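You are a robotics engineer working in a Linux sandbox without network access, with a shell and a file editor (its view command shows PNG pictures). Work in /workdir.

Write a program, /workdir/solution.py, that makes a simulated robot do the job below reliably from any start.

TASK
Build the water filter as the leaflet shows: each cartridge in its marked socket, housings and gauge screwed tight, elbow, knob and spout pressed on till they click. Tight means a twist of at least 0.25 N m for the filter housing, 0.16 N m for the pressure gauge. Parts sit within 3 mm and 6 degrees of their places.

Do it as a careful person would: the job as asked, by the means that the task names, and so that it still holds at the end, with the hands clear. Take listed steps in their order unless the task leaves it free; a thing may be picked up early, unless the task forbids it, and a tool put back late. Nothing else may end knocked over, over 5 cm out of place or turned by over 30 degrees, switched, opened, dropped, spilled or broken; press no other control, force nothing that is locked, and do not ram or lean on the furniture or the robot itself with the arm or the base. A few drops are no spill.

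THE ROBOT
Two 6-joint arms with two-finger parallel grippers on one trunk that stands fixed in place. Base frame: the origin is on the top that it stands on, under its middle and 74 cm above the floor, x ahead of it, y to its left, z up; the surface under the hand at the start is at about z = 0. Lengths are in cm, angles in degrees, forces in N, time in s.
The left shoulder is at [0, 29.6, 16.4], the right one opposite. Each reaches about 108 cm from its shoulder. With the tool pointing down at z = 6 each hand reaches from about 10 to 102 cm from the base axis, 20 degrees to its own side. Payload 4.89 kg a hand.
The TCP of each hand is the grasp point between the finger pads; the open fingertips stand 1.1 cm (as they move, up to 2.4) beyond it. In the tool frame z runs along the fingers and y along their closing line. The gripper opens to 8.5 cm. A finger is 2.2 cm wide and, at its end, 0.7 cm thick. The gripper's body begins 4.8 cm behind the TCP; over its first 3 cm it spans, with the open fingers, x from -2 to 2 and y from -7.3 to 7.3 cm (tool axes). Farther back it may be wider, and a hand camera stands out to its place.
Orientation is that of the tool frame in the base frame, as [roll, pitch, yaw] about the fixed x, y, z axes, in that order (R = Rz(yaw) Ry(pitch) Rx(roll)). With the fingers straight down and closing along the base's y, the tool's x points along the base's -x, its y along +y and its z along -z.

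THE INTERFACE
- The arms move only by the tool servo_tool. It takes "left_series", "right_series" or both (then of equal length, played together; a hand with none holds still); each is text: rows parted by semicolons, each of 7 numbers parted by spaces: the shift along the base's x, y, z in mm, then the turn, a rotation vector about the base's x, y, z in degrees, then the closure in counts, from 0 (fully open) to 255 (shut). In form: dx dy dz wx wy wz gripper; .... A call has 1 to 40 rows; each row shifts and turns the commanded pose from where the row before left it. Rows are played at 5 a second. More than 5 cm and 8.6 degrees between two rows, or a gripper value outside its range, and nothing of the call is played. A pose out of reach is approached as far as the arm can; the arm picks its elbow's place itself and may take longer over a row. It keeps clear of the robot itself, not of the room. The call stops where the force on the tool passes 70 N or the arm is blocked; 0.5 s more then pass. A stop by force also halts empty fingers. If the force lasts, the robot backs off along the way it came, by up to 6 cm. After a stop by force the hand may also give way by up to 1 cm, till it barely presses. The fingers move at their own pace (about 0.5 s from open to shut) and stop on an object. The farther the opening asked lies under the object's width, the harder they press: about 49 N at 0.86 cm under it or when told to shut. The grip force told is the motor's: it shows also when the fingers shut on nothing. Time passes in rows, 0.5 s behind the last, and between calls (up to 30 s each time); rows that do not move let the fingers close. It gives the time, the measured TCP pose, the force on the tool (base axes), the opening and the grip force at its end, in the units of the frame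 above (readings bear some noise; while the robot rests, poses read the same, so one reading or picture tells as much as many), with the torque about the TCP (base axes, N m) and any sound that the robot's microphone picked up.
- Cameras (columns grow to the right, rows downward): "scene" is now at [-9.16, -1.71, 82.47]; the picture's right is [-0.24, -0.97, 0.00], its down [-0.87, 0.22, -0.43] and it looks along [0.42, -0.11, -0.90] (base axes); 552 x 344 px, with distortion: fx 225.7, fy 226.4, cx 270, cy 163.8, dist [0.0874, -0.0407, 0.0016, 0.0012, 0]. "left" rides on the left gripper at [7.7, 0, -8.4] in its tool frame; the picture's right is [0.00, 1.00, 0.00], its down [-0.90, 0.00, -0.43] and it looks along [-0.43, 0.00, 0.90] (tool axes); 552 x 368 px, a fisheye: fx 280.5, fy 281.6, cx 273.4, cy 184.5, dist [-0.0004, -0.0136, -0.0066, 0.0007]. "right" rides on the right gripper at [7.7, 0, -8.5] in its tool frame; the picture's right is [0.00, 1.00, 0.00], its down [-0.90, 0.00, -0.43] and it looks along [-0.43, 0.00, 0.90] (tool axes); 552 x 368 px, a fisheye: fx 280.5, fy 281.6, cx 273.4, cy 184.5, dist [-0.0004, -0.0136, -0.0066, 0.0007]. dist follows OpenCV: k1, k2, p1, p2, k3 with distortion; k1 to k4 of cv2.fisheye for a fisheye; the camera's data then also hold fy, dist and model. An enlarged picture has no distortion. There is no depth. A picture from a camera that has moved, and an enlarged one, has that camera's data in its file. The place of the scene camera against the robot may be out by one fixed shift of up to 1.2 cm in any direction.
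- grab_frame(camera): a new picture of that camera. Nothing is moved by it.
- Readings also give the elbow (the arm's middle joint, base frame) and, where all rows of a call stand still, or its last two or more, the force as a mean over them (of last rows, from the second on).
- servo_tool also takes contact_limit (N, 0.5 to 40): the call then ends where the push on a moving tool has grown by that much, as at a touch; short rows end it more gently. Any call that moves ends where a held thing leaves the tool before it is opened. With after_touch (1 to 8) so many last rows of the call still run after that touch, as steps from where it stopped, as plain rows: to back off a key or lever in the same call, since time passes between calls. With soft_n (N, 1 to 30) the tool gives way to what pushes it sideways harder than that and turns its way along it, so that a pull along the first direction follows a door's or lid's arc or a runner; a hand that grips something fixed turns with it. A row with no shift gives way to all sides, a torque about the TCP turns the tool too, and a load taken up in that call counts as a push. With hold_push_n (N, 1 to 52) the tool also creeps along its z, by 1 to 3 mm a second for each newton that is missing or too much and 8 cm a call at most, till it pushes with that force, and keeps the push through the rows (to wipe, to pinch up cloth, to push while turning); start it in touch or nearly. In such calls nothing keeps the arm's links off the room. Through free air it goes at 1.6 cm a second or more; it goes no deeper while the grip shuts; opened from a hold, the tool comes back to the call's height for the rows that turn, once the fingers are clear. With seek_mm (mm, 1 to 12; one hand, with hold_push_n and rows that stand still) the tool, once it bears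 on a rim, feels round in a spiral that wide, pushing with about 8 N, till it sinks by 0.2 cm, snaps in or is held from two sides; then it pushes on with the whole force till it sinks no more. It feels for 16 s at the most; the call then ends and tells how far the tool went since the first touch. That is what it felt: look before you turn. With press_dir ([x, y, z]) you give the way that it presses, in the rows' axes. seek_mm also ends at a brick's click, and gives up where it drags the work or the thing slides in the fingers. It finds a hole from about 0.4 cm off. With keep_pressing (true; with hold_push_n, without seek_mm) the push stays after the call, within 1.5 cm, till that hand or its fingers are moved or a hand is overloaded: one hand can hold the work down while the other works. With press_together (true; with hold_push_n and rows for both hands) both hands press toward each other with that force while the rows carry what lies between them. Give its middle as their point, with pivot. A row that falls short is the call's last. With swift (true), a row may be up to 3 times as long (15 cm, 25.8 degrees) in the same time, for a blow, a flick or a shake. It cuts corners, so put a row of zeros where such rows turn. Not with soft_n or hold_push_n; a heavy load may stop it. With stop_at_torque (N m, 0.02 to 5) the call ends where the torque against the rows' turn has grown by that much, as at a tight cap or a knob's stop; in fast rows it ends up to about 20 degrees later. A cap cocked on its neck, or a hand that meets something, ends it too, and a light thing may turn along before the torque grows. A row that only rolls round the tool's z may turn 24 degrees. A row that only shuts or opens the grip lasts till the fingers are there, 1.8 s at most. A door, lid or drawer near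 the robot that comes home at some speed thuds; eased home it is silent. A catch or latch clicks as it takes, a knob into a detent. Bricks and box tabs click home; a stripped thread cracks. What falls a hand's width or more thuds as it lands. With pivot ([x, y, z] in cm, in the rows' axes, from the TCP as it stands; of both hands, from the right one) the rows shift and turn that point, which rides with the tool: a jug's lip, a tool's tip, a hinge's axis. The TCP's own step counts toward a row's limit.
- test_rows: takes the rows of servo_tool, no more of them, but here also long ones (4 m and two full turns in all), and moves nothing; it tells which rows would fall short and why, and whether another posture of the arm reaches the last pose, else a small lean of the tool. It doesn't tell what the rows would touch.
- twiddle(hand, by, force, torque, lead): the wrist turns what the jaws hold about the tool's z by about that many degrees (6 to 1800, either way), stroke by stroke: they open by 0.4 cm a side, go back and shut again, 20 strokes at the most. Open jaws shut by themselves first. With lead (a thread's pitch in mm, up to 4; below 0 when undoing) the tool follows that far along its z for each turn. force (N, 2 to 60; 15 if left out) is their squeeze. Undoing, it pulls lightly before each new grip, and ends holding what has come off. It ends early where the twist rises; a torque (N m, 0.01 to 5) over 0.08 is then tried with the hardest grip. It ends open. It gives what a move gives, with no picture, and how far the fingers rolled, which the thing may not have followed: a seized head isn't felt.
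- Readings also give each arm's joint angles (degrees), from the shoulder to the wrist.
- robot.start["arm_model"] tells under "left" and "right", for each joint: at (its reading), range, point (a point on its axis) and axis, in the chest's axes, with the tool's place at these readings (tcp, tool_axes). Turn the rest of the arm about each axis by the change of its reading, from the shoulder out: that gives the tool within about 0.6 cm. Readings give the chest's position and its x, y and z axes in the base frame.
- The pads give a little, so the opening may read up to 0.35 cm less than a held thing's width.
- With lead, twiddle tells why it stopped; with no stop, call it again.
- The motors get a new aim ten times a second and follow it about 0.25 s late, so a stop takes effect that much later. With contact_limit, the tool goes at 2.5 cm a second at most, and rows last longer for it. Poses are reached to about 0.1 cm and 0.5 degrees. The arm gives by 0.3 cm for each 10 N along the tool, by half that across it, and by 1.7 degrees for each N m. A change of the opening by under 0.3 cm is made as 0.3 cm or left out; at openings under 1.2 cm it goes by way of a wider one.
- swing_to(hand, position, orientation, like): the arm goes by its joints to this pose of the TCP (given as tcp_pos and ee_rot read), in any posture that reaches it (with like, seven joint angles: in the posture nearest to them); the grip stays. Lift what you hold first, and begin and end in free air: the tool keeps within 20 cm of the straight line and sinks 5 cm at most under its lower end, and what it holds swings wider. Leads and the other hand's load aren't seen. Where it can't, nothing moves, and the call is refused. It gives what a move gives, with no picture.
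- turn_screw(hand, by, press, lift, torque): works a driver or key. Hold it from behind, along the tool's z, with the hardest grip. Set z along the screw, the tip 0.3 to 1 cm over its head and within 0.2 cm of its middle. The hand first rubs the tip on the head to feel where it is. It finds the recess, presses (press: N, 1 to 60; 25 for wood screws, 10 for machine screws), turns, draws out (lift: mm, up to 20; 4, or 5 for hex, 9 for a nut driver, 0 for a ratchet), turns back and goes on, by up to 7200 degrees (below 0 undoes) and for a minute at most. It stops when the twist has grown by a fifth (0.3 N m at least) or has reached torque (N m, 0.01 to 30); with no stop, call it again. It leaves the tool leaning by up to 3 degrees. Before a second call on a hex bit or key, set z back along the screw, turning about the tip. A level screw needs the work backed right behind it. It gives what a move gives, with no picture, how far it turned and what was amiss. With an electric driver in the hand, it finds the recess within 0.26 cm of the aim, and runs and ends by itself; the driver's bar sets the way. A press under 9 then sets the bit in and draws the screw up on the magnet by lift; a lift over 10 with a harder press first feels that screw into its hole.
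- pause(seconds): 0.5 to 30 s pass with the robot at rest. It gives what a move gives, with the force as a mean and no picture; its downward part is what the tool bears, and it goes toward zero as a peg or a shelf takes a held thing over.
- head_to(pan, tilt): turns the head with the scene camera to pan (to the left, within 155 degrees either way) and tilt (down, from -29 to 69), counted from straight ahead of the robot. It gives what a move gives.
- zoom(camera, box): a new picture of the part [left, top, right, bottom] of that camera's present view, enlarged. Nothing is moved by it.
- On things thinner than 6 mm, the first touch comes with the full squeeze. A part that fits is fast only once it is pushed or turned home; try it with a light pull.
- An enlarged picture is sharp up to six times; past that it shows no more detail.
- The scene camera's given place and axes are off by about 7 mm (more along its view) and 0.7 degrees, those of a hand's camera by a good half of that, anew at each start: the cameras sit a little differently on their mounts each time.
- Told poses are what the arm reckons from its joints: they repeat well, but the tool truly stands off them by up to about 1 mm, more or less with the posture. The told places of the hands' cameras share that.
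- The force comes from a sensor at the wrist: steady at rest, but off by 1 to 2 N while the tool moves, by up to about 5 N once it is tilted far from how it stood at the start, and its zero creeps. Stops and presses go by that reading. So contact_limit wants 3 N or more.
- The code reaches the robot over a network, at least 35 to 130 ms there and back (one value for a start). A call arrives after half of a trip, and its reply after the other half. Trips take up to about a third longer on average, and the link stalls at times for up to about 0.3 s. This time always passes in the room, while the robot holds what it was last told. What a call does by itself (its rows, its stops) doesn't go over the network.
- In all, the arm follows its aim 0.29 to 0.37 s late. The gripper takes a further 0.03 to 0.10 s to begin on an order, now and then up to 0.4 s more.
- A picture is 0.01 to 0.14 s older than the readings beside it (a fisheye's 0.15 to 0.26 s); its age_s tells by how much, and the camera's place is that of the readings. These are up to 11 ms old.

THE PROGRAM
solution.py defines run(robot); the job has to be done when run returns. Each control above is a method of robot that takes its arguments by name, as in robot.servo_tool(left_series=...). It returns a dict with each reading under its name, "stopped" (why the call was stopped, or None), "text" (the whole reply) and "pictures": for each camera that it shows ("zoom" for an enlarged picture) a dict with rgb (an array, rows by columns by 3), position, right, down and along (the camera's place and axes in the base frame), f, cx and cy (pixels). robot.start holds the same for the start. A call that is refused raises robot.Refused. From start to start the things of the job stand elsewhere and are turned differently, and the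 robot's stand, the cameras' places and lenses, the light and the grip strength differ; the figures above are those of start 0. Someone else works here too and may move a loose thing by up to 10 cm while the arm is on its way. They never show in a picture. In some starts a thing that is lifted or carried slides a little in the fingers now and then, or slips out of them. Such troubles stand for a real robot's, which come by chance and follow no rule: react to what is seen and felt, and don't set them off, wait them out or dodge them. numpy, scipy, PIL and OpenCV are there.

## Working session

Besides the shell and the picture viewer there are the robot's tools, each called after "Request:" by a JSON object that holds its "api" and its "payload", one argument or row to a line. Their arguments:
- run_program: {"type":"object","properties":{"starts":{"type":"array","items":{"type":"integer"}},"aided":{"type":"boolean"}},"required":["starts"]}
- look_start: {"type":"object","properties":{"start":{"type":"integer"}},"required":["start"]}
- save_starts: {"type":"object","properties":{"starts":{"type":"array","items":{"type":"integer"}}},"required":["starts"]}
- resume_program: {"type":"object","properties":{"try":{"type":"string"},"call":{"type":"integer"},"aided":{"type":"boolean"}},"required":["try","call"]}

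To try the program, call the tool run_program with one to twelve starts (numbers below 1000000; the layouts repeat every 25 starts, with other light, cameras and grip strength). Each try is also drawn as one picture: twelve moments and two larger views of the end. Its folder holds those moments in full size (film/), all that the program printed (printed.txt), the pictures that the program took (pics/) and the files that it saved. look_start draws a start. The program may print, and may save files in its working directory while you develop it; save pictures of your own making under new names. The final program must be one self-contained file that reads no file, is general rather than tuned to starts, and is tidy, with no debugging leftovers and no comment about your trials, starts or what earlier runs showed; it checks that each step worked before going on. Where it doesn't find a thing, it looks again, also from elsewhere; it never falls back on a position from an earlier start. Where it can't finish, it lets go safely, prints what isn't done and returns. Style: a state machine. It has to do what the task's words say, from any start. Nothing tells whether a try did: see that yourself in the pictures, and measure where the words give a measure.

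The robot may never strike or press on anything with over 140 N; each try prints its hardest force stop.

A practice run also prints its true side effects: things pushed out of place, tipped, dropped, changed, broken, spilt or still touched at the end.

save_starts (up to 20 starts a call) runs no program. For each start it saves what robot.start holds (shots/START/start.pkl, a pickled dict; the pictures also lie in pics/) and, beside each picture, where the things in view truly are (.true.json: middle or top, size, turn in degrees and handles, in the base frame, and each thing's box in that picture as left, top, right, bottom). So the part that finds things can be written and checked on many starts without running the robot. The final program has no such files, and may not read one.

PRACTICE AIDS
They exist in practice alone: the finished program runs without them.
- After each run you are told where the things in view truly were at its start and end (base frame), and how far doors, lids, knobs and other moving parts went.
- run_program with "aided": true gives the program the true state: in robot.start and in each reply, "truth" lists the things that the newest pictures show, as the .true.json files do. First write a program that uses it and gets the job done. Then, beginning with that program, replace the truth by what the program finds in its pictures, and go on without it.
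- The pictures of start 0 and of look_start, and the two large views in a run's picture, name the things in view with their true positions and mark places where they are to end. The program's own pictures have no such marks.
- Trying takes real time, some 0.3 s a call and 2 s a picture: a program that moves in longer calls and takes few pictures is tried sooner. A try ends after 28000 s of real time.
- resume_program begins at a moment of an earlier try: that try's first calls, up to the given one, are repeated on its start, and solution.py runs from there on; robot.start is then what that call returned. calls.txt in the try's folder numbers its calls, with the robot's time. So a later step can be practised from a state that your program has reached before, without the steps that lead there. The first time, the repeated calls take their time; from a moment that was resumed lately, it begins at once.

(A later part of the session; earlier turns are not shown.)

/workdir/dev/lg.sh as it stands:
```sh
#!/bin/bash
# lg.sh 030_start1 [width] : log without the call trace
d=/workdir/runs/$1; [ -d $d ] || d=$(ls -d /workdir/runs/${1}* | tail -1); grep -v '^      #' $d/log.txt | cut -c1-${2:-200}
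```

```bash
cd /workdir; cat src/d_motion.py
```

```text
# ----------------------------------------------------------------------------
# Moving: the controls in terms of poses, and paths that keep clear of everything
# ----------------------------------------------------------------------------
OPEN = 8.5
TRAVEL_FLOOR = 9.5  # nothing of a travelling hand or its load comes within TRAVEL_ROOM of this height
TRAVEL_ROOM = 2.0
PARKS = np.array([[swing, -5.0, 90.0, 85.0, 90.0, 0.0] for swing in (-70, -115, -162)])
STAND = Thing("stand", np.eye(4))
POLE = np.array([[0.6, 0, 11], [-9, 0, 83]]), np.array([[-12.2, 0, 76.4], [-9, 0, 84]]), np.array([1.6, 9.0])  # and the head
SELF_PAIRS = np.array([(i, j) for j, first in enumerate((5, 5, 5, 6, 9, 9, 10)) for i in range(first, 14 if j > 2 else 10)]).T
ARMS_APART = np.full((14, 14), 3.5)
ARMS_APART[3:5, 3:] = ARMS_APART[3:, 3:5] = 7.0  # the elbows are bulkier than their capsules
ARMS_APART[9:, 9:] = 0.0
ARMS_APART[10:, 10:] = ARMS_APART[10:, :3] = -99.0  # these go by the gripper's finer model
FEET_APART = np.array([3.1, 2.2, 3.2, 3.1, 2.2, 2.2])  # from the gripper to the first links of its arm and of the other
LOAD_APART = np.array([0, 0, 0, 4, 4, 1, 1] * 2 + [1, 1, 1, 0, 0])  # from a load to its arm, the other arm and the pole
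SWINGS = np.arange(-170.0, 171.0)
JOINT_WEIGHTS = np.array([1, 1, 0.8, 0.5, 0.4, 0.25])


class Setback(Exception):
    """A step didn't come out as it should."""


class NoWay(Setback):
    """An arm can't get somewhere; nothing has gone wrong yet."""


def moved(poses, shifts):
    """Each of the poses with its shift; the arguments broadcast."""
    poses = poses + np.zeros(np.shape(shifts)[:-1] + (4, 4))
    poses[..., :3, 3] += shifts
    return poses


class Rig:
    """The robot with its latest readings, what it holds and what stands round it."""

    def __init__(self, robot):
        self.robot = robot
        self.readings = dict(robot.start)
        self.arms = {hand: Arm(hand, robot.start) for hand in HANDS}
        self.aims = {hand: self.tool(hand) for hand in HANDS}  # the commanded poses, from which rows count
        self.closure = {hand: 0 for hand in HANDS}
        self.load = {hand: None for hand in HANDS}  # the thing held and its pose in the tool frame
        self.came_by = {hand: [] for hand in HANDS}  # the corners of each arm's last path
        self.things = []
        self.floor = TRAVEL_FLOOR
        self.clicked = self.bumped = False
        self.random = np.random.default_rng(1)

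    # --- readings ---
    def note(self, reply):
        self.readings.update(reply)
        self.clicked |= any(line.startswith("heard") and ("snap" in line or "click" in line) for line in reply["text"].splitlines())
        return reply

    def tool(self, hand):
        turn = Rotation.from_euler("xyz", self.readings[hand + "_ee_rot"], degrees=True)
        return pose(self.readings[hand + "_tcp_pos"], turn.as_matrix())

    def joints(self, hand):
        return np.delete(np.array(self.readings[hand + "_joint angles"], float), 2)

    def gap(self, hand):
        return self.readings[hand + "_finger_gap"]

    def holds(self, hand, grip):
        """Whether the fingers press on something as wide as the grip is meant for."""
        return abs(self.gap(hand) - grip.width) < 0.35 and self.readings[hand + "_grasp_force"] > 3

    def force(self, hand):
        return np.array(self.readings[hand + "_force"], float)

    def torque(self, hand):
        return np.array(self.readings[hand + "_ft_torque"], float)

    # --- plain moves ---
    def hold(self, hand, thing, grip):
        """Takes note that the thing is in the hand; the fingers have centred it between them."""
        off = (inv(self.tool(hand)) @ thing.T @ grip.T)[:3, 3]
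        self.load[hand] = thing, pose(off * [1, 0, 1]) @ inv(grip.T)

    def play(self, hand, poses, **options):
        """Runs through the poses; an opening among them is taken up on the way. Gives the last reply."""
        for first in range(0, len(poses), 40):
            rows, last = [], self.aims[hand]
            for T in poses[first:first + 40]:
                if np.ndim(T) == 0:
                    self.closure[hand], T = int(np.clip(round(255 * (1 - T / OPEN)), 0, 255)), last
                shift, turn = difference(last, T)
                rows.append(" ".join(f"{value:.3f}" for value in (*shift * 10, *turn)) + f" {self.closure[hand]}")
                last = T
            reply = self.note(self.robot.servo_tool(**{hand + "_series": ";".join(rows)}, **options))
            shift, turn = difference(last, self.tool(hand))
            arrived = not reply["stopped"] and "hold_push_n" not in options and norm(shift) < 0.2 and norm(turn) < 0.8
            self.aims[hand] = shifted(last, shift / 2) if arrived else self.tool(hand)
            if self.load[hand]:
                thing, in_hand = self.load[hand]
                thing.T = self.tool(hand) @ in_hand
                if "left the tool" in (reply["stopped"] or ""):
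                    self.load[hand] = None
                    raise Setback(f"the {thing.kind} slipped out of the {hand} hand")
            self.bumped |= "leant on" in reply["text"]
            if reply["stopped"] or "out of reach" in reply["text"]:
                break
        return reply

    def line(self, hand, goal, step=2.0, **options):
        """Moves straight to a pose, by so many cm a row."""
        shift, turn = difference(self.tool(hand), goal)
        count = int(max(norm(shift) / step, norm(turn) / 8)) + 1
        return self.play(hand, between(self.tool(hand), goal, count), **options)

    def stand(self, hand, count=1, **options):
        return self.play(hand, [self.aims[hand]] * count, **options)

    def jaws(self, hand, gap):
        return self.play(hand, [gap])

    def short_of(self, hand, goal):
        return norm(difference(self.tool(hand), goal)[0])

    def settle(self, hand, goal):
        """Works off what is left of the way to a pose in free air. The arm ignores tiny steps, so it hops there."""
        for _ in range(3):
            shift, turn = difference(self.tool(hand), goal)
            if norm(shift[:2]) < 0.05 and abs(shift[2]) < 0.15 and norm(turn) < 0.7:
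                return
            self.play(hand, between(self.tool(hand), shifted(goal, 0.3 * EZ), int(max(norm(shift), norm(turn) / 6)) + 1) + [goal])
        if self.short_of(hand, goal) > 0.3:
            raise Setback(f"the {hand} hand can't get to where it is to be")

    def feel(self, hand, goal, step=0.5, limit=5.0):
        """Moves straight to a pose, but stops at a touch. Tells whether there was one."""
        return bool(self.line(hand, goal, step, contact_limit=limit)["stopped"])

    def ease(self, hand, unloaded):
        """Takes the strain out of the arm, so that it doesn't spring when it lets go."""
        for _ in range(3):
            T, strain = self.aims[hand], self.force(hand) - unloaded
            if norm(strain) < 3.5:
                break
            give = 0.015 * (strain + T[:3, 2] * (strain @ T[:3, 2]))
            self.play(hand, [turned(shifted(T, give), self.torque(hand) * 1.2)])

    # --- room to move ---
    def balls(self, gap, load):
        balls = hand_balls(round(gap, 1))
        if load:
            skin = apply(load[1], load[0].shape.skin)
            balls = np.vstack([balls, np.column_stack([skin, np.full(len(skin), 0.1)])])
        return balls

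    def standing(self, skip=()):
        """The things that are in no hand."""
        held = [load[0] for load in self.load.values() if load]
        return [thing for thing in self.things if thing not in skip and thing not in held]

    def room_for(self, points, radii, skip=(), floor=0.0):
        """The least gap between sets of balls [m, n, 3] and the things or the table."""
        gaps = points[..., 2] - floor - radii
        radii = np.broadcast_to(radii, gaps.shape)
        for thing in (STAND, *self.standing(skip)):
            near = np.linalg.norm(points - thing.centre, axis=-1) - radii < thing.shape.reach + 3
            if near.any():
                gaps[near] = np.minimum(gaps[near], thing.distance(points[near]) - radii[near])
        return gaps.min(-1)

    def swing(self, hand):
        """The range of the first joint over which the shoulder's housing meets none of the things."""
        arm, now = self.arms[hand], self.joints(hand)[0]
        gaps = np.full(len(SWINGS), 9.0)
        for thing in self.standing():
            gaps = np.minimum(gaps, arm.shoulder_gaps(SWINGS, thing))
        blocked = SWINGS[gaps < min(0.5, np.interp(now, SWINGS, gaps) - 0.1)]
        return max([-180, *blocked[blocked < now]]), min([180, *blocked[blocked > now]])

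    def cramps(self, thing):
        """Whether a thing stands within the sweep of a shoulder."""
        return any(np.min(arm.shoulder_gaps(SWINGS, thing)) < 0.5 for arm in self.arms.values())

    def parks(self, hand):
        """Joints at which the arm is out of the way, from near to far."""
        parks = PARKS.copy()
        parks[:, 0] = np.maximum(parks[:, 0], self.swing(hand)[0] + 1)
        return parks

    def aside(self, hand):
        """The joints of the other arm once it has made all the way it can."""
        return self.joints(OTHER[hand]) if self.load[OTHER[hand]] else self.parks(OTHER[hand])[-1]

    def feet_margin(self, hand, Q, gap, starts, ends, radii):
        """How much farther than needed the gripper stays off the first links of both arms."""
        T, balls = self.arms[hand].tool(Q), hand_balls(round(self.gap(hand) if gap is None else gap, 1))
        margin = point_gaps((T @ [0, 0, -8, 1])[:, None, :3], starts, ends) - radii - FEET_APART - 13
        near = margin.min(1) < 3
        points = balls[:, :3] @ T[near, :3, :3].transpose(0, 2, 1) + T[near, None, :3, 3]
        gaps = point_gaps(points[:, :, None], starts[near, None], ends[near, None]) - balls[:, 3:]
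        margin[near] = gaps.min(1) - radii - FEET_APART
        return margin

    def arm_margin(self, hand, Q, other, gap=None):
        """How much farther than needed the arm's links stay off the robot, the table and the things at joints Q [m, 6]."""
        arm, (low, high) = self.arms[hand], self.swing(hand)
        a, b, r = arm.links(Q)
        c, d, _ = self.arms[OTHER[hand]].links(other)
        i, j = SELF_PAIRS
        shares = np.linspace(0, 1, 7)[:, None, None, None]
        points = (a[:, 3:9] + shares * (b - a)[:, 3:9]).transpose(1, 0, 2, 3).reshape(len(Q), -1, 3)
        margins = [
            segment_gaps(a[:, i], b[:, i], a[:, j], b[:, j]) - r[i] - r[j] - 3.7,
            segment_gaps(a[:, 3:, None], b[:, 3:, None], POLE[0], POLE[1]) - r[3:, None] - POLE[2] - 2,
            segment_gaps(a[:, :, None], b[:, :, None], c[:, None], d[:, None]) - r[:, None] - r - ARMS_APART,
            self.feet_margin(hand, Q, gap, np.hstack([a[:, :3], c[:, :3]]), np.hstack([b[:, :3], d[:, :3]]), np.tile(r[:3], 2)),
            self.room_for(points[:, 1:], np.tile(r[3:9], 7)[1:]) - 2,
            72 - b[..., 0] - np.maximum(b[..., 2] - 52, 0),  # a wall stands ahead, with a shelf high up
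            np.minimum(105 - np.abs(b[..., 1]), 60 + b[..., 0]),
        ]
        margin = np.min([margin.reshape(len(Q), -1).min(1) for margin in margins], 0)
        return np.where(arm.allows(Q) & (Q[:, 0] > low) & (Q[:, 0] < high), margin, -99.0)

    def load_room(self, hand, Q, other, load):
        """How far a load stays off the robot's links at joints Q."""
        (a, b, r), (c, d, _) = self.arms[hand].links(Q), self.arms[OTHER[hand]].links(other)
        starts, ends = (np.hstack([own[:, :7], theirs[:, :10], np.tile(pole, (len(Q), 1, 1))])
                        for own, theirs, pole in ((a, c, POLE[0]), (b, d, POLE[1])))
        T, points = self.arms[hand].tool(Q) @ load[1], load[0].shape.skin[::4]
        points = points @ T[:, :3, :3].transpose(0, 2, 1) + T[:, None, :3, 3]
        gaps = point_gaps(points[:, :, None], starts[:, None], ends[:, None]).min(1)
        return (gaps - np.concatenate([r[:7], r[:10], POLE[2]]) - LOAD_APART).min(1)

    def room(self, hand, Q, gap=None, load="held", skip=(), floor=0.0, other=None, margin=0.0):
        """How far the hand with its load stays off everything at joints Q [m, 6]; -inf where the arm can't be.

        The other arm counts as it stands, or at the joints given. The arm's links are to keep the margin."""
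        Q = np.atleast_2d(Q)
        other = np.broadcast_to(self.joints(OTHER[hand]) if other is None else other, Q.shape)
        load = self.load[hand] if isinstance(load, str) else load
        room = np.full(len(Q), -np.inf)
        good = np.flatnonzero(np.isfinite(Q + other).all(1))
        if len(good):
            good = good[self.arm_margin(hand, Q[good], other[good], gap) > np.broadcast_to(margin, len(Q))[good]]
        if len(good):
            mine = self.balls(self.gap(hand) if gap is None else gap, load)
            T = self.arms[hand].tool(Q[good])
            points = mine[:, :3] @ T[:, :3, :3].transpose(0, 2, 1) + T[:, None, :3, 3]
            room[good] = self.room_for(points, mine[:, 3], (*skip, load and load[0]), floor)
            if load:
                room[good] = np.minimum(room[good], self.load_room(hand, Q[good], other[good], load))
            their_load = self.load[OTHER[hand]]
            theirs = self.balls(self.gap(OTHER[hand]), their_load if their_load and their_load[0] not in skip else None)
            for k, spots, their_tool in zip(good, points, self.arms[OTHER[hand]].tool(other[good])):
                if norm(spots.mean(0) - their_tool[:3, 3]) < 32:
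                    gaps = cdist(spots, apply(their_tool, theirs[:, :3])) - mine[:, 3:] - theirs[:, 3]
                    room[k] = min(room[k], gaps.min())
        return room

    # --- free paths ---
    def joint_path(self, hand, goal):
        """Corners of a clear path in joint space from the present joints, or None."""
        start = self.joints(hand)
        ends = np.array([start, goal])
        pinch = min(self.arm_margin(hand, start[None], self.joints(OTHER[hand])[None])[0] - 0.3, 0)
        at_ends = self.room(hand, ends, margin=pinch)
        needed, floor = min(TRAVEL_ROOM, at_ends.clip(0.4).min() - 0.2), self.floor
        while floor > 0 and (self.room(hand, ends, floor=floor, margin=pinch) < np.minimum(needed, at_ends)).any():
            floor -= 1.0

        def free(a, b):
            """The share of the way from a to b that is clear."""
            shares = np.linspace(0, 1, int(np.abs((b - a) * JOINT_WEIGHTS).max() / 1.5) + 2)[1:]
            Q = a + shares[:, None] * (b - a)
            gone = np.abs(Q - start).max(1)
            bad = (self.room(hand, Q, floor=max(floor, 0), margin=pinch * (gone < 25)) < needed) & (gone > 2.5)
            return 1.0 if not bad.any() else max(0.0, shares[bad.argmax()] - 2 * shares[0])

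        def branch(tree, k):
            return [] if k is None else branch(tree, tree[k][1]) + [tree[k][0]]

        def grow(tree, toward, most):
            k = int(np.argmin([norm((q - toward) * JOINT_WEIGHTS) for q, _ in tree]))
            q = tree[k][0]
            toward = q + (toward - q) * min(1.0, most / (np.abs(toward - q).max() + 1e-9))
            share = free(q, toward)
            if share > 0.1:
                tree.append((q + share * (toward - q), k))
            return share

        if free(start, goal) == 1:
            return [start, goal]
        trees = [(start, None)], [(goal, None)]
        for corner in self.came_by[hand][-2::-1]:
            grow(trees[0], corner, 999)
        for attempt in range(200):
            mine, theirs = trees[::1 if attempt % 2 else -1]
            share = self.random.random()
            aim = start + share * (goal - start) + self.random.normal(size=6) * (12 + attempt / 5) - [0, 12, 15, 27, 0, 0]
            if grow(mine, aim, 40) > 0.1 and grow(theirs, mine[-1][0], 999) == 1:
                path = branch(trees[0], len(trees[0]) - 1) + branch(trees[1], len(trees[1]) - 1)[::-1][1:]
                short = [path[0]]
                while len(path) > 1:
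                    path = path[next(k for k in range(len(path) - 1, 0, -1) if k == 1 or free(path[0], path[k]) == 1):]
                    short.append(path[0])
                return short
        return None

    def path_poses(self, hand, corners):
        """Rows along a joint path, gentle at each corner and slower with a load."""
        poses, pace = [], 2.4 if self.load[hand] else 4.2
        for a, b in zip(corners, corners[1:]):
            T = self.arms[hand].tool(np.linspace(a, b, 61))
            steps = [max(norm(shift) / pace, norm(turn) / 7.5) for shift, turn in map(difference, T, T[1:])]
            length = np.concatenate([[0], np.cumsum(np.maximum(steps, np.abs(b - a).max() / 600))])
            count = int(length[-1]) + 1
            marks = np.append(np.linspace(0, length[-1], 2 * count + 1)[1::2], length[-1])
            poses += list(self.arms[hand].tool(a + np.interp(marks, length, np.linspace(0, 1, 61))[:, None] * (b - a)))
        return poses

    def make_way(self, hand, Q, farther=0, berth=0.0, stay=False):
        """Parks the other arm as far out as it takes for this one to stand at all the joints Q, or if within a berth.

        If the other arm is hemmed in, this one lets it out, unless it has to stay."""
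        other, Q = OTHER[hand], np.atleast_2d(Q)
        Q = Q[np.isfinite(Q).all(1)]
        if self.load[other] or not len(Q):
            return

        def ease_with(joints):
            joints = np.broadcast_to(joints, Q.shape)
            return np.minimum([self.arm_margin(hand, Q, joints), self.room(hand, Q, other=joints, margin=-99)], TRAVEL_ROOM)

        parks, now = self.parks(other), self.joints(other)
        (a, b, r), (c, d, _) = self.arms[hand].links(Q), self.arms[other].links(now)
        near = (segment_gaps(a[:, :, None], b[:, :, None], c[3:], d[3:]) - r[:, None] - r[3:]).min() < berth
        wanted = ease_with(parks[-1]) - 0.01
        if farther or (berth and near and np.abs(now - parks).max(1).min() > 1) or (ease_with(now) < wanted).any():
            park = next(park for park in parks[farther:] if (ease_with(park) >= wanted).all())
            with contextlib.suppress(NoWay):
                return self.travel(other, park, polite=True)
            if not stay:
                self.travel(hand, self.parks(hand)[0], polite=True)
                self.travel(other, park, polite=True)

    def travel(self, hand, goal, polite=False):
        """Takes the hand to a pose, or the arm to six joint angles, by a clear path."""
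        target = goal if goal.ndim == 2 else self.arms[hand].tool(goal)
        joints = self.arms[hand].solve(target)
        if not self.room(hand, joints, other=self.aside(hand))[0] > 0:
            raise NoWay(f"the {hand} hand has no room where it is to go")
        for attempt in range(3):
            if np.abs(joints - self.joints(hand)).max() < 0.3:
                return
            if not polite:
                self.make_way(hand, joints, attempt)
            corners = self.joint_path(hand, joints) if self.room(hand, joints)[0] > 0 else None
            if corners:
                self.came_by[hand] = corners
                reply = self.play(hand, self.path_poses(hand, corners)[:-1] + [target])
                if reply["stopped"]:
                    self.bumped = True
                    raise Setback(f"the {hand} hand was stopped on its way: {reply['stopped']}")
                if self.short_of(hand, target) < 0.5:
                    return
        raise NoWay(f"the {hand} arm finds no way")

    def lane(self, hand, T, away, other):
        """Poses on a straight line out from T, up to where the hand is free to travel."""
        poses = moved(T, np.arange(0, 24, 1.0)[:, None] * away)
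        Q = self.arms[hand].solve(poses)
        room = self.room(hand, Q, floor=self.floor, other=other)
        possible = np.isfinite(room) & (np.abs(Q[:, 5] - Q[0, 5]) < 90)
        count = int(np.cumprod(possible[1:]).sum()) + 1
        free = np.flatnonzero(room[:count] > TRAVEL_ROOM + 0.3)
        return poses[:free[0] + 1 if len(free) else count]

    def approach(self, hand, T, away):
        """Travels to the outer end of the lane that leads to a pose, with the other arm clear of all of it."""
        poses = self.lane(hand, T, away, self.aside(hand))
        self.make_way(hand, self.arms[hand].solve(poses), berth=8.0)
        self.travel(hand, poses[-1])

    def withdraw(self, hand, away, least=0.0):
        """Leaves by a straight line, till the hand is free to travel."""
        start = shifted(self.tool(hand), least * away)
        self.make_way(hand, self.arms[hand].solve(self.lane(hand, start, away, self.aside(hand))), stay=True)
        self.line(hand, self.lane(hand, start, away, None)[-1], 1.5)
```

```bash
cd /workdir; dev/lg.sh 042_start102 200 | head -70; cat dev/w.py
```

```text
CHECK_SHOULDERS #0 t0 cpu0 gasket
    find housing ['0.12 [ 5.3 66.   2.4]', '0.11 [18.8 29.8  2.8]', '0.10 [ 7.3 64.3  4.2]', '0.07 [25.5 40.9  4.3]'] 1s
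    find sediment ['0.50 [17.2 46.6  5.7]', '0.30 [21.3 48.5  5.2]', '0.27 [19.8 49.3  4.7]'] 0s
    follow #7 sediment 0.53 views 1 at [16.69 46.87  5.  ] moved [-0.4   0.22 -0.69] [-0.2 -0.9 -0. ] 
    find carbon ['0.28 [24.4 42.9  5. ]', '0.24 [22.9 43.7  4.8]', '0.21 [13.5 35.6  5.8]'] 0s
    follow #8 carbon 0.26 views 1 at [24.39 42.95  5.  ] moved [0. 0. 0.] [0. 0. 0.] 
    find mineral ['0.31 [17.4 46.5  5.7]', '0.19 [24.7 43.1  5.1]', '0.16 [19.9 49.2  4.8]'] 0s
    find housing ['0.12 [-10.   58.1   3.2]', '0.10 [ 0.9 32.   5.2]', '0.10 [-7.4 58.5  2.6]', '0.08 [-5.2 64.5  3.7]'] 0s
    find sediment ['0.26 [-11.   55.6   4.8]', '0.24 [-11.   58.1   4.3]', '0.21 [-11.2  37.    4.9]'] 0s
    follow #9 sediment 0.29 views 1 at [-11.05  55.63   4.78] moved [0. 0. 0.] [0. 0. 0.] 
    find carbon ['0.51 [-0.2 32.2  5.7]', '0.50 [ 0.  32.6  4.4]', '0.27 [-0.9 30.2  5.4]'] 0s
    follow #10 carbon 0.71 views 1 at [-0.02 32.44  5.  ] moved [ 0.16  0.28 -0.72] [ 0.7 -0.1  0. ] 
    find mineral ['0.14 [-11.3  34.8   5. ]', '0.13 [-11.1  55.4   5. ]', '0.09 [-11.2  21.8   5.5]'] 0s
    find housing ['0.13 [ 22.3 -44.9   4. ]', '0.12 [ 28.7 -27.3   3.3]', '0.12 [ 24.5 -21.4   3.6]', '0.12 [ 25.  -23.4   2.5]'] 1s
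    find sediment ['0.30 [ 12.5 -67.8   5.4]', '0.26 [ 11.2 -68.2   4.6]', '0.23 [  1.6 -64.5   4.9]'] 0s
    follow #17 sediment 0.30 views 1 at [ 12.54 -67.81   5.43] moved [0. 0. 0.] [0. 0. 0.] 
    follow #18 sediment 0.28 views 1 at [ 11.19 -68.17   4.6 ] moved [0. 0. 0.] [0. 0. 0.] 
    find carbon ['0.17 [ 31.3 -48.    5.2]', '0.16 [ 13.4 -48.7   4.7]', '0.10 [ 31.2 -27.2   4.9]'] 0s
    find mineral ['0.15 [ 14.1 -67.8   5. ]', '0.13 [ 31.3 -47.6   4.8]', '0.11 [ 21.3 -45.2   3.9]'] 0s
    find housing ['0.16 [ -0.7 -27.    5.9]', '0.14 [  0.7 -29.2   2.7]', '0.12 [  0.8 -28.2   2.2]', '0.12 [ -0.6 -26.7   3. ]'] 0s
    find sediment ['0.27 [ 11.  -27.3   4.7]', '0.26 [ -2.6 -24.2   5.3]', '0.26 [  0.7 -28.1   5.4]'] 0s
    follow #19 sediment 0.46 views 1 at [ 11.49 -28.03   4.69] moved [ 1.5  -1.57  0.23] [-10.3 -11.7   0.3] 
    find carbon ['0.30 [ -2.3 -25.4   5.1]', '0.24 [  0.7 -28.5   5. ]', '0.23 [ -2.7 -24.6   4.2]'] 0s
    follow #20 carbon 0.32 views 1 at [ -2.27 -25.43   5.15] moved [0. 0. 0.] [0. 0. 0.] 
    find mineral ['0.21 [ 11.1 -27.8   4.9]', '0.19 [ -2.1 -26.    4.7]', '0.19 [  9.9 -26.2   5.8]'] 0s
SURVEY #20 t17 cpu8 gasket
    find base ['0.58 [26.9  0.8  2.6]', '0.44 [18.7  0.4  2.6]', '0.37 [26.9  1.   2.7]'] 6s
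    find leaflet ['0.34 [73.7 28.3 13.2]', '0.34 [74.4 40.6 13.2]', '0.32 [70.  31.4 13.2]'] 1s
    calibrate #66 left 0.78 error [-0.46  0.03 -0.18] [-0.5 -0.3  0.2] base [26.15  1.47  2.64]
    calibrate #66 right 0.62 error [ 0.23 -0.29 -0.6 ] [-0.3  0.3  0.1] base [26.04  1.13  2.64]
    find leaflet ['0.37 [63.5 -0.7 13.2]', '0.35 [75.  40.2 13.2]', '0.32 [71.3 36.2 13.2]'] 1s
    find board ['0.68 [ 19.9 -32.    1.1]', '0.65 [ 19.9 -32.    1.1]', '0.43 [26.4 25.7  1.1]'] 5s
    find rest ['0.52 [27.4 23.6  0.7]', '0.52 [27.3 23.8  0.7]', '0.48 [ 20.5 -29.1   1.7]'] 5s
    find gasket ['0.56 [24.  31.4  2.2]', '0.54 [31.  15.9  1.7]', '0.52 [27.4 23.6  1.8]', '0.19 [24.8 32.4  1.4]', '0.16 [ 18.5 -20.7   0.4]'] 2s
    find housing ['0.77 [ 32.3 -23.3   2.9]', '0.77 [ 38.5 -49.9   3.1]', '0.71 [ 47.  -31.2   3.1]', '0.69 [ 47.2 -31.1   2.7]', '0.64 [ 47.  -30.3   3.2]'] 8s
    find mineral ['0.65 [46.3 32.7  5.3]', '0.47 [17.6 47.1  5.1]', '0.22 [53.  18.6  5.1]'] 1s
    find carbon ['0.33 [46.2 32.8  5.4]', '0.30 [17.6 47.1  5.1]', '0.22 [  3.3 -28.3   4. ]'] 1s
    find sediment ['0.69 [17.6 47.1  5.1]', '0.62 [46.3 32.7  5.6]', '0.31 [54.4 -2.2  4.4]'] 1s
    find gauge ['0.55 [ 13.7 -28.8   0.8]', '0.55 [ 14.  -28.    1.4]', '0.44 [44.9 -2.1  0.3]'] 1s
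    find knob ['0.66 [  9.2 -12.2   1. ]', '0.65 [  9.3 -12.1   1. ]', '0.64 [  9.  -12.5   0.6]'] 1s
    find elbow ['0.52 [45.2 -1.7  0.8]', '0.34 [44.7 -2.1  1.3]', '0.32 [44.7 -2.3  1.1]'] 8s
    find spout ['0.35 [13.7 71.2  1.3]', '0.33 [43.5  0.3  0.6]', '0.32 [ 44.  -49.3   0.5]'] 6s
    find strainer ['0.72 [ 27.2 -44.4   1.8]', '0.37 [  5.2 -29.5   2.4]', '0.34 [55.4 -7.1  1.9]'] 1s
    follow #71 carbon 0.00 views 1 at [  3.27 -28.35   3.98] moved [0. 0. 0.] [0. 0. 0.] 
    forget #71 carbon [  3.27 -28.35   3.98] 
    follow #73 spout 0.15 views 1 at [13.72 71.18  1.27] moved [0. 0. 0.] [0. 0. 0.] 
    forget #73 spout [13.72 71.18  1.27] 
NEXT_STEP #73 t152 cpu78 gasket
SEARCH #73 t152 cpu78 gasket
    forget #75 gauge [ 13.68 -28.81   0.84] 
    find carbon ['0.36 [ 12.9 -27.4   5.6]', '0.34 [ 12.7 -27.7   5.5]', '0.32 [ 12.7 -27.4   5.9]'] 0s
    find gauge ['0.56 [ 13.6 -27.8   3.6]', '0.56 [ 14.6 -27.5   1.7]', '0.49 [ 14.3 -27.9   2.1]'] 1s
    follow #77 gauge 0.48 views 1 at [ 13.73 -26.87   3.51] moved [ 0.41  1.   -0.09] [ 1.6 -9.4  2.1] 
    follow #79 gauge 0.75 views 2 at [ 14.24 -27.73   1.56] moved [ 0.46 -0.57 -1.99] [11.7  1.7  0.1] 
    find spout ['0.31 [  2.6 -26.9   0.8]', '0.28 [  2.2 -26.5  -0.6]', '0.25 [ 14.5 -35.4   1.1]'] 0s
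    follow #81 spout 0.68 views 1 at [  2.15 -27.93   0.79] moved [ 0.24 -0.52 -0.6 ] [-6.5 -1.4 -8.8] 
    find carbon ['0.25 [ 0.3 56.4  4.8]', '0.22 [ 5.7 66.   5.6]', '0.21 [ 3.1 64.6  1.8]'] 0s
    find carbon ['0.38 [  0.9 -31.9   5.4]', '0.38 [  1.5 -32.1   4.7]', '0.26 [17.2 -7.6  2.2]'] 0s
    follow #87 carbon 0.00 views 1 at [  0.9  -31.89   5.4 ] moved [0. 0. 0.] [0. 0. 0.] 
    follow #89 carbon 0.00 views 1 at [  1.46 -32.12   4.7 ] moved [0. 0. 0.] [0. 0. 0.] 
    follow #91 carbon 0.00 views 1 at [17.21 -7.61  2.16] moved [0. 0. 0.] [0. 0. 0.] 
    find carbon ['0.24 [  1.2 -27.4   0.5]', '0.24 [  1.1 -27.3   0.7]', '0.21 [ 14.6 -23.6   4.4]'] 2s
    find carbon ['0.13 [12.4 -6.5  5.3]', '0.12 [13.5 -1.5  3.7]', '0.11 [12.9 -5.8  5.4]'] 0s
    follow #99 carbon 0.13 views 1 at [ 14.64 -23.63   4.38] moved [0. 0. 0.] [0. 0. 0.] 
    find carbon ['0.58 [-4.9 48.4  6.2]', '0.54 [-5.  48.2  5.7]', '0.52 [-3.8 49.9  6.7]'] 1s
    follow #106 carbon 0.75 views 1 at [-6.25 46.78  5.  ] moved [-1.06 -1.29 -1.19] [ 3.7 -3.1 -0.1] 
NEXT_STEP #106 t220 cpu92 gasket
    pick #106 left top lean 32 on False
LOCATE #106 t220 cpu92 gasket
    follow #110 sediment 0.69 views 1 at [17.56 46.77  5.  ] moved [ 0.02 -0.32 -0.08] [-0.2 -0.1 -0. ] 


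# ---- development wrapper: logs, state snapshots, resume ----
import pickle,time,traceback,os,sys,io
RESUME=None
NAMES={'base':'filter base','gasket':'rubber gasket','sediment':'sediment cartridge','carbon':'carbon cartridge','mineral':'mineral cartridge','housing':'filter housing','strainer':'mesh strainer','elbow':'inlet elbow','gauge':'pressure gauge','knob':'tap knob','spout':'swan-neck spout','leaflet':'water filter leaflet','rest':'gasket rest','board':'fittings board'}
np.set_printoptions(suppress=True,precision=2,linewidth=200)
class Counted:
    def __init__(s,robot,n=0): s._r=robot; s.n=n; s.start=robot.start; s.Refused=robot.Refused; s.pics=0
    def __getattr__(s,k):
        if k.startswith('_'): raise AttributeError(k)
        f=getattr(s._r,k)
        def g(**a):
            s.n+=1; r=f(**a); s.last=r
            if k=='servo_tool': trace(s,a,r)
            return r
        return g
LOG=None
def log(*a): print(*a,file=LOG,flush=True)
def trace(s,a,r):
    h='left' if 'left_series' in a else 'right'; o={k:v for k,v in a.items() if 'series' not in k and k!='press_dir'}
    ex=[x.replace(' the force on the tool changed by as much as was asked; the commanded pose now lies on the row\'s line, as far along as',' touch')[:170] for x in r['text'].split('\n') if not x.startswith(('time:','left_','right_','chest','head pan','left joints','right joints'))]
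    log('      #%d %s n%d'%(s.n,h[0],a[h+'_series'].count(';')+1),*['%s=%s'%(k[:6],v) for k,v in o.items()],r[h+'_tcp_pos'],r[h+'_ee_rot'],'F',r[h+'_force'],'T',r[h+'_ft_torque'],'g',r[h+'_finger_gap'],r[h+'_grasp_force'],ex or '')
def err(rig,th):
    c=[t for t in rig.readings.get('truth') or [] if t['name']==NAMES[th.kind]]
    if not c: return ''
    t=min(c,key=lambda t:norm(t['centre']-th.centre)); return 'err %s'%(th.centre-t['centre'])
def spy(cls,name,show):
    f=getattr(cls,name)
    def g(s,*a,**k):
        pre=show(s,a,None,None); r=f(s,*a,**k); log('   ',name,'#%d'%s.rig.robot.n,show(s,a,r,pre)); return r
    setattr(cls,name,g)
def dd(A,B): a,b=difference(A,B); return '%s %s'%(a,b.round(1))
spy(Eyes,'follow',lambda s,a,r,p: a[0].T.copy() if p is None else '%s %.2f views %d at %s moved %s %s'%(a[0].kind,r,len(a[1]),a[0].centre,dd(p,a[0].T),err(s.rig,a[0])))
spy(Eyes,'weigh_up',lambda s,a,r,p: s.rig.load[a[0]][1].copy() if p is None else '%.2f views %d in-hand change %s foot %s %s'%(r,len(a[1]),dd(p,s.rig.load[a[0]][1]),s.rig.load[a[0]][0].T[:3,3],err(s.rig,s.rig.load[a[0]][0])))
spy(Eyes,'anchor',lambda s,a,r,p: s.base.T.copy() if p is None else '%.2f moved %s nudges %s %s'%(r,dd(p,s.base.T),[str(apply(v.carrier@inv(v.tools[v.camera.name]),s.rig.tool(a[0][0].camera.name)[:3,3]*[1,1,0]+4*EZ)-s.rig.tool(a[0][0].camera.name)[:3,3]*[1,1,0]-4*EZ) for v in a[0]],err(s.rig,s.base)))
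spy(Eyes,'calibrate',lambda s,a,r,p: 1 if p is None else '%s %.2f error %s base %s'%(a[0],r,dd(np.eye(4),s.cameras[a[0]].error),a[1].centre))
spy(Eyes,'seating',lambda s,a,r,p: 1 if p is None else '%s %.2f views %d off %s %s'%(a[0].kind,r[0],len(a[1]),r[1],err(s.rig,a[0])))
spy(Job,'lift_off',lambda s,a,r,p: 1 if p is None else 'high %.2f'%r)
spy(Eyes,'forget',lambda s,a,r,p: 1 if p is None else '%s %s %s'%(a[0].kind,a[0].centre,err(s.rig,a[0])))
spy(Planner,'pick',lambda s,a,r,p: 1 if p is None else r and '%s %s lean %.0f on %s'%(r[0],r[1].way,(25*r[1].cost)**.5,r[3]))
spy(Planner,'meeting',lambda s,a,r,p: 1 if p is None else r and 'lean %.0f at %s'%((25*r[0].cost)**.5,r[1][:3,3]))
spy(Job,'push',lambda s,a,r,p: 1 if p is None else '%s N foot %.2f (entered %.2f home %.2f) click %s'%(a[0],s.part.T[2,3],s.step.entered,s.step.home,s.rig.clicked))
spy(Job,'tighten',lambda s,a,r,p: 1 if p is None else str(r))
_find=find
def find(kind,*a,**k):
    t=time.process_time(); r=_find(kind,*a,**k); log('    find',kind,['%.2f %s'%(s,apply(T,SHAPES[kind].centre).round(1)) for s,T in r[:5 if KIT[kind]>1 else 3]],'%.0fs'%(time.process_time()-t)); return r
class Pick(pickle.Pickler):
    def persistent_id(s,o):
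        if isinstance(o,Counted): return 'robot'
        if isinstance(o,Shape): return ('shape',[k for k,v in SHAPES.items() if v is o][0])
        if isinstance(o,Step): return ('step',STEPS.index(o))
        if isinstance(o,type) and o.__name__ in globals() and globals()[o.__name__] is o: return ('class',o.__name__)
        if isinstance(o,View):
            if not hasattr(o,'file'):
                o.file=os.path.abspath('view_%d_%d.pkl'%(o.call,id(o)%1000))
                pickle.dump({k:(cv2.imencode('.png',v)[1] if k=='rgb' else v) for k,v in o.__dict__.items() if k not in('camera','colours','edge_distance','range')},open(o.file,'wb'))
            return ('view',os.path.basename(o.file),o.camera)
class Unpick(pickle.Unpickler):
    def persistent_load(s,p):
        if p=='robot': return s.robot
        if p[0]=='view':
            v=View.__new__(View); v.__dict__.update(pickle.load(open([d+'/'+p[1] for d in s.dirs if os.path.exists(d+'/'+p[1])][0],'rb'))); v.rgb=cv2.imdecode(v.rgb,-1); v.camera=p[2]; del v.file; return v
        return {'shape':SHAPES,'step':STEPS,'class':globals()}[p[0]][p[1]]
RECENT=[]
_vinit=View.__init__
def vinit(s,picture,camera): _vinit(s,picture,camera); s.call=camera.rig.robot.n; s.truth=camera.rig.readings.get('truth'); RECENT.append(s)
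View.__init__=vinit
def snapshot(job,name):
    keep=job.rig.readings; job.rig.readings={k:v for k,v in keep.items() if k!='pictures'}; job.recent=list(RECENT); RECENT.clear()
    lenses={c:c.lens for c in (*job.eyes.cameras.values(),job.eyes.head)}
    for c,l in lenses.items(): c.lens=dict(l,rgb=np.zeros(l['rgb'].shape[:2]+(0,)))
    Pick(open('state_%d_%s.pkl'%(job.rig.robot.n,name),'wb')).dump(job); job.rig.readings=keep
def restore(folder,call,name,robot):
    import glob
    d=(glob.glob('/workdir/runs/%s'%folder) or glob.glob('/workdir/runs/%s*'%folder))[0]; u=Unpick(open(glob.glob('%s/state_%d_%s.pkl'%(d,call,name))[0],'rb')); u.robot=robot; u.dirs=[d]; return u.load()
STATES=[k for k in 'check_shoulders survey next_step locate pick pass_over set_aside carry aim insert strip_down press screw inspect tick_off recover search finish give_up make_room draw_clear refind_base take_stock'.split() if hasattr(Job,k)]
def logged(name):
    f=getattr(Job,name)
    def g(s):
        snapshot(s,name); log('%s #%d t%.0f cpu%.0f %s'%(name.upper(),s.rig.robot.n,s.rig.readings['time'],time.process_time(),s.steps[0].kind if s.steps else ''))
        try: return f(s)
        except BaseException as e:
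            log('  !!',repr(e),[(x.name,x.lineno) for x in traceback.extract_tb(e.__traceback__) if x.name!='g']); print('  in',name,'#%d'%s.rig.robot.n)
            try: snapshot(s,'failed')
            except Exception: pass
            raise
    g.__name__=name; setattr(Job,name,g)
for k in STATES: logged(k)
def run(robot):
    global LOG
    LOG=open('log.txt','w')
    if RESUME:
        job=restore(*RESUME[:3],Counted(robot,RESUME[1])); first=getattr(job,RESUME[2]); job.check_shoulders=first; Job.__getstate__=lambda s:{k:v for k,v in s.__dict__.items() if k!='check_shoulders'}
    else: job=Job(Counted(robot))
    for o,k,v in ((job,'fast',False),(job.eyes,'lost',[]),(job,'shifted',[]),(job.planner,'tried',collections.Counter()),(job.rig,'came_by',{h:[] for h in HANDS}),(job.rig,'bumped',False),*[(t,'doubt',0.0) for t in job.rig.things]): o.__dict__.setdefault(k,v)
    job.rig.__dict__.setdefault('clicked',False); job.rig.__dict__.setdefault('aims',{h:job.rig.tool(h) for h in HANDS})
    if job.eyes.base:
        for th in job.rig.things: u,_,vt=np.linalg.svd(th.T[:3,:3]); th.T=pose(th.T[:3,3],u@vt)
    if 'before' in globals(): before(job)
    job.run(); import resource; print('end #%d t%.0f cpu%.0f left %d mem %d'%(job.rig.robot.n,job.rig.readings['time'],time.process_time(),len(job.steps),resource.getrusage(0).ru_maxrss/1e3))
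```

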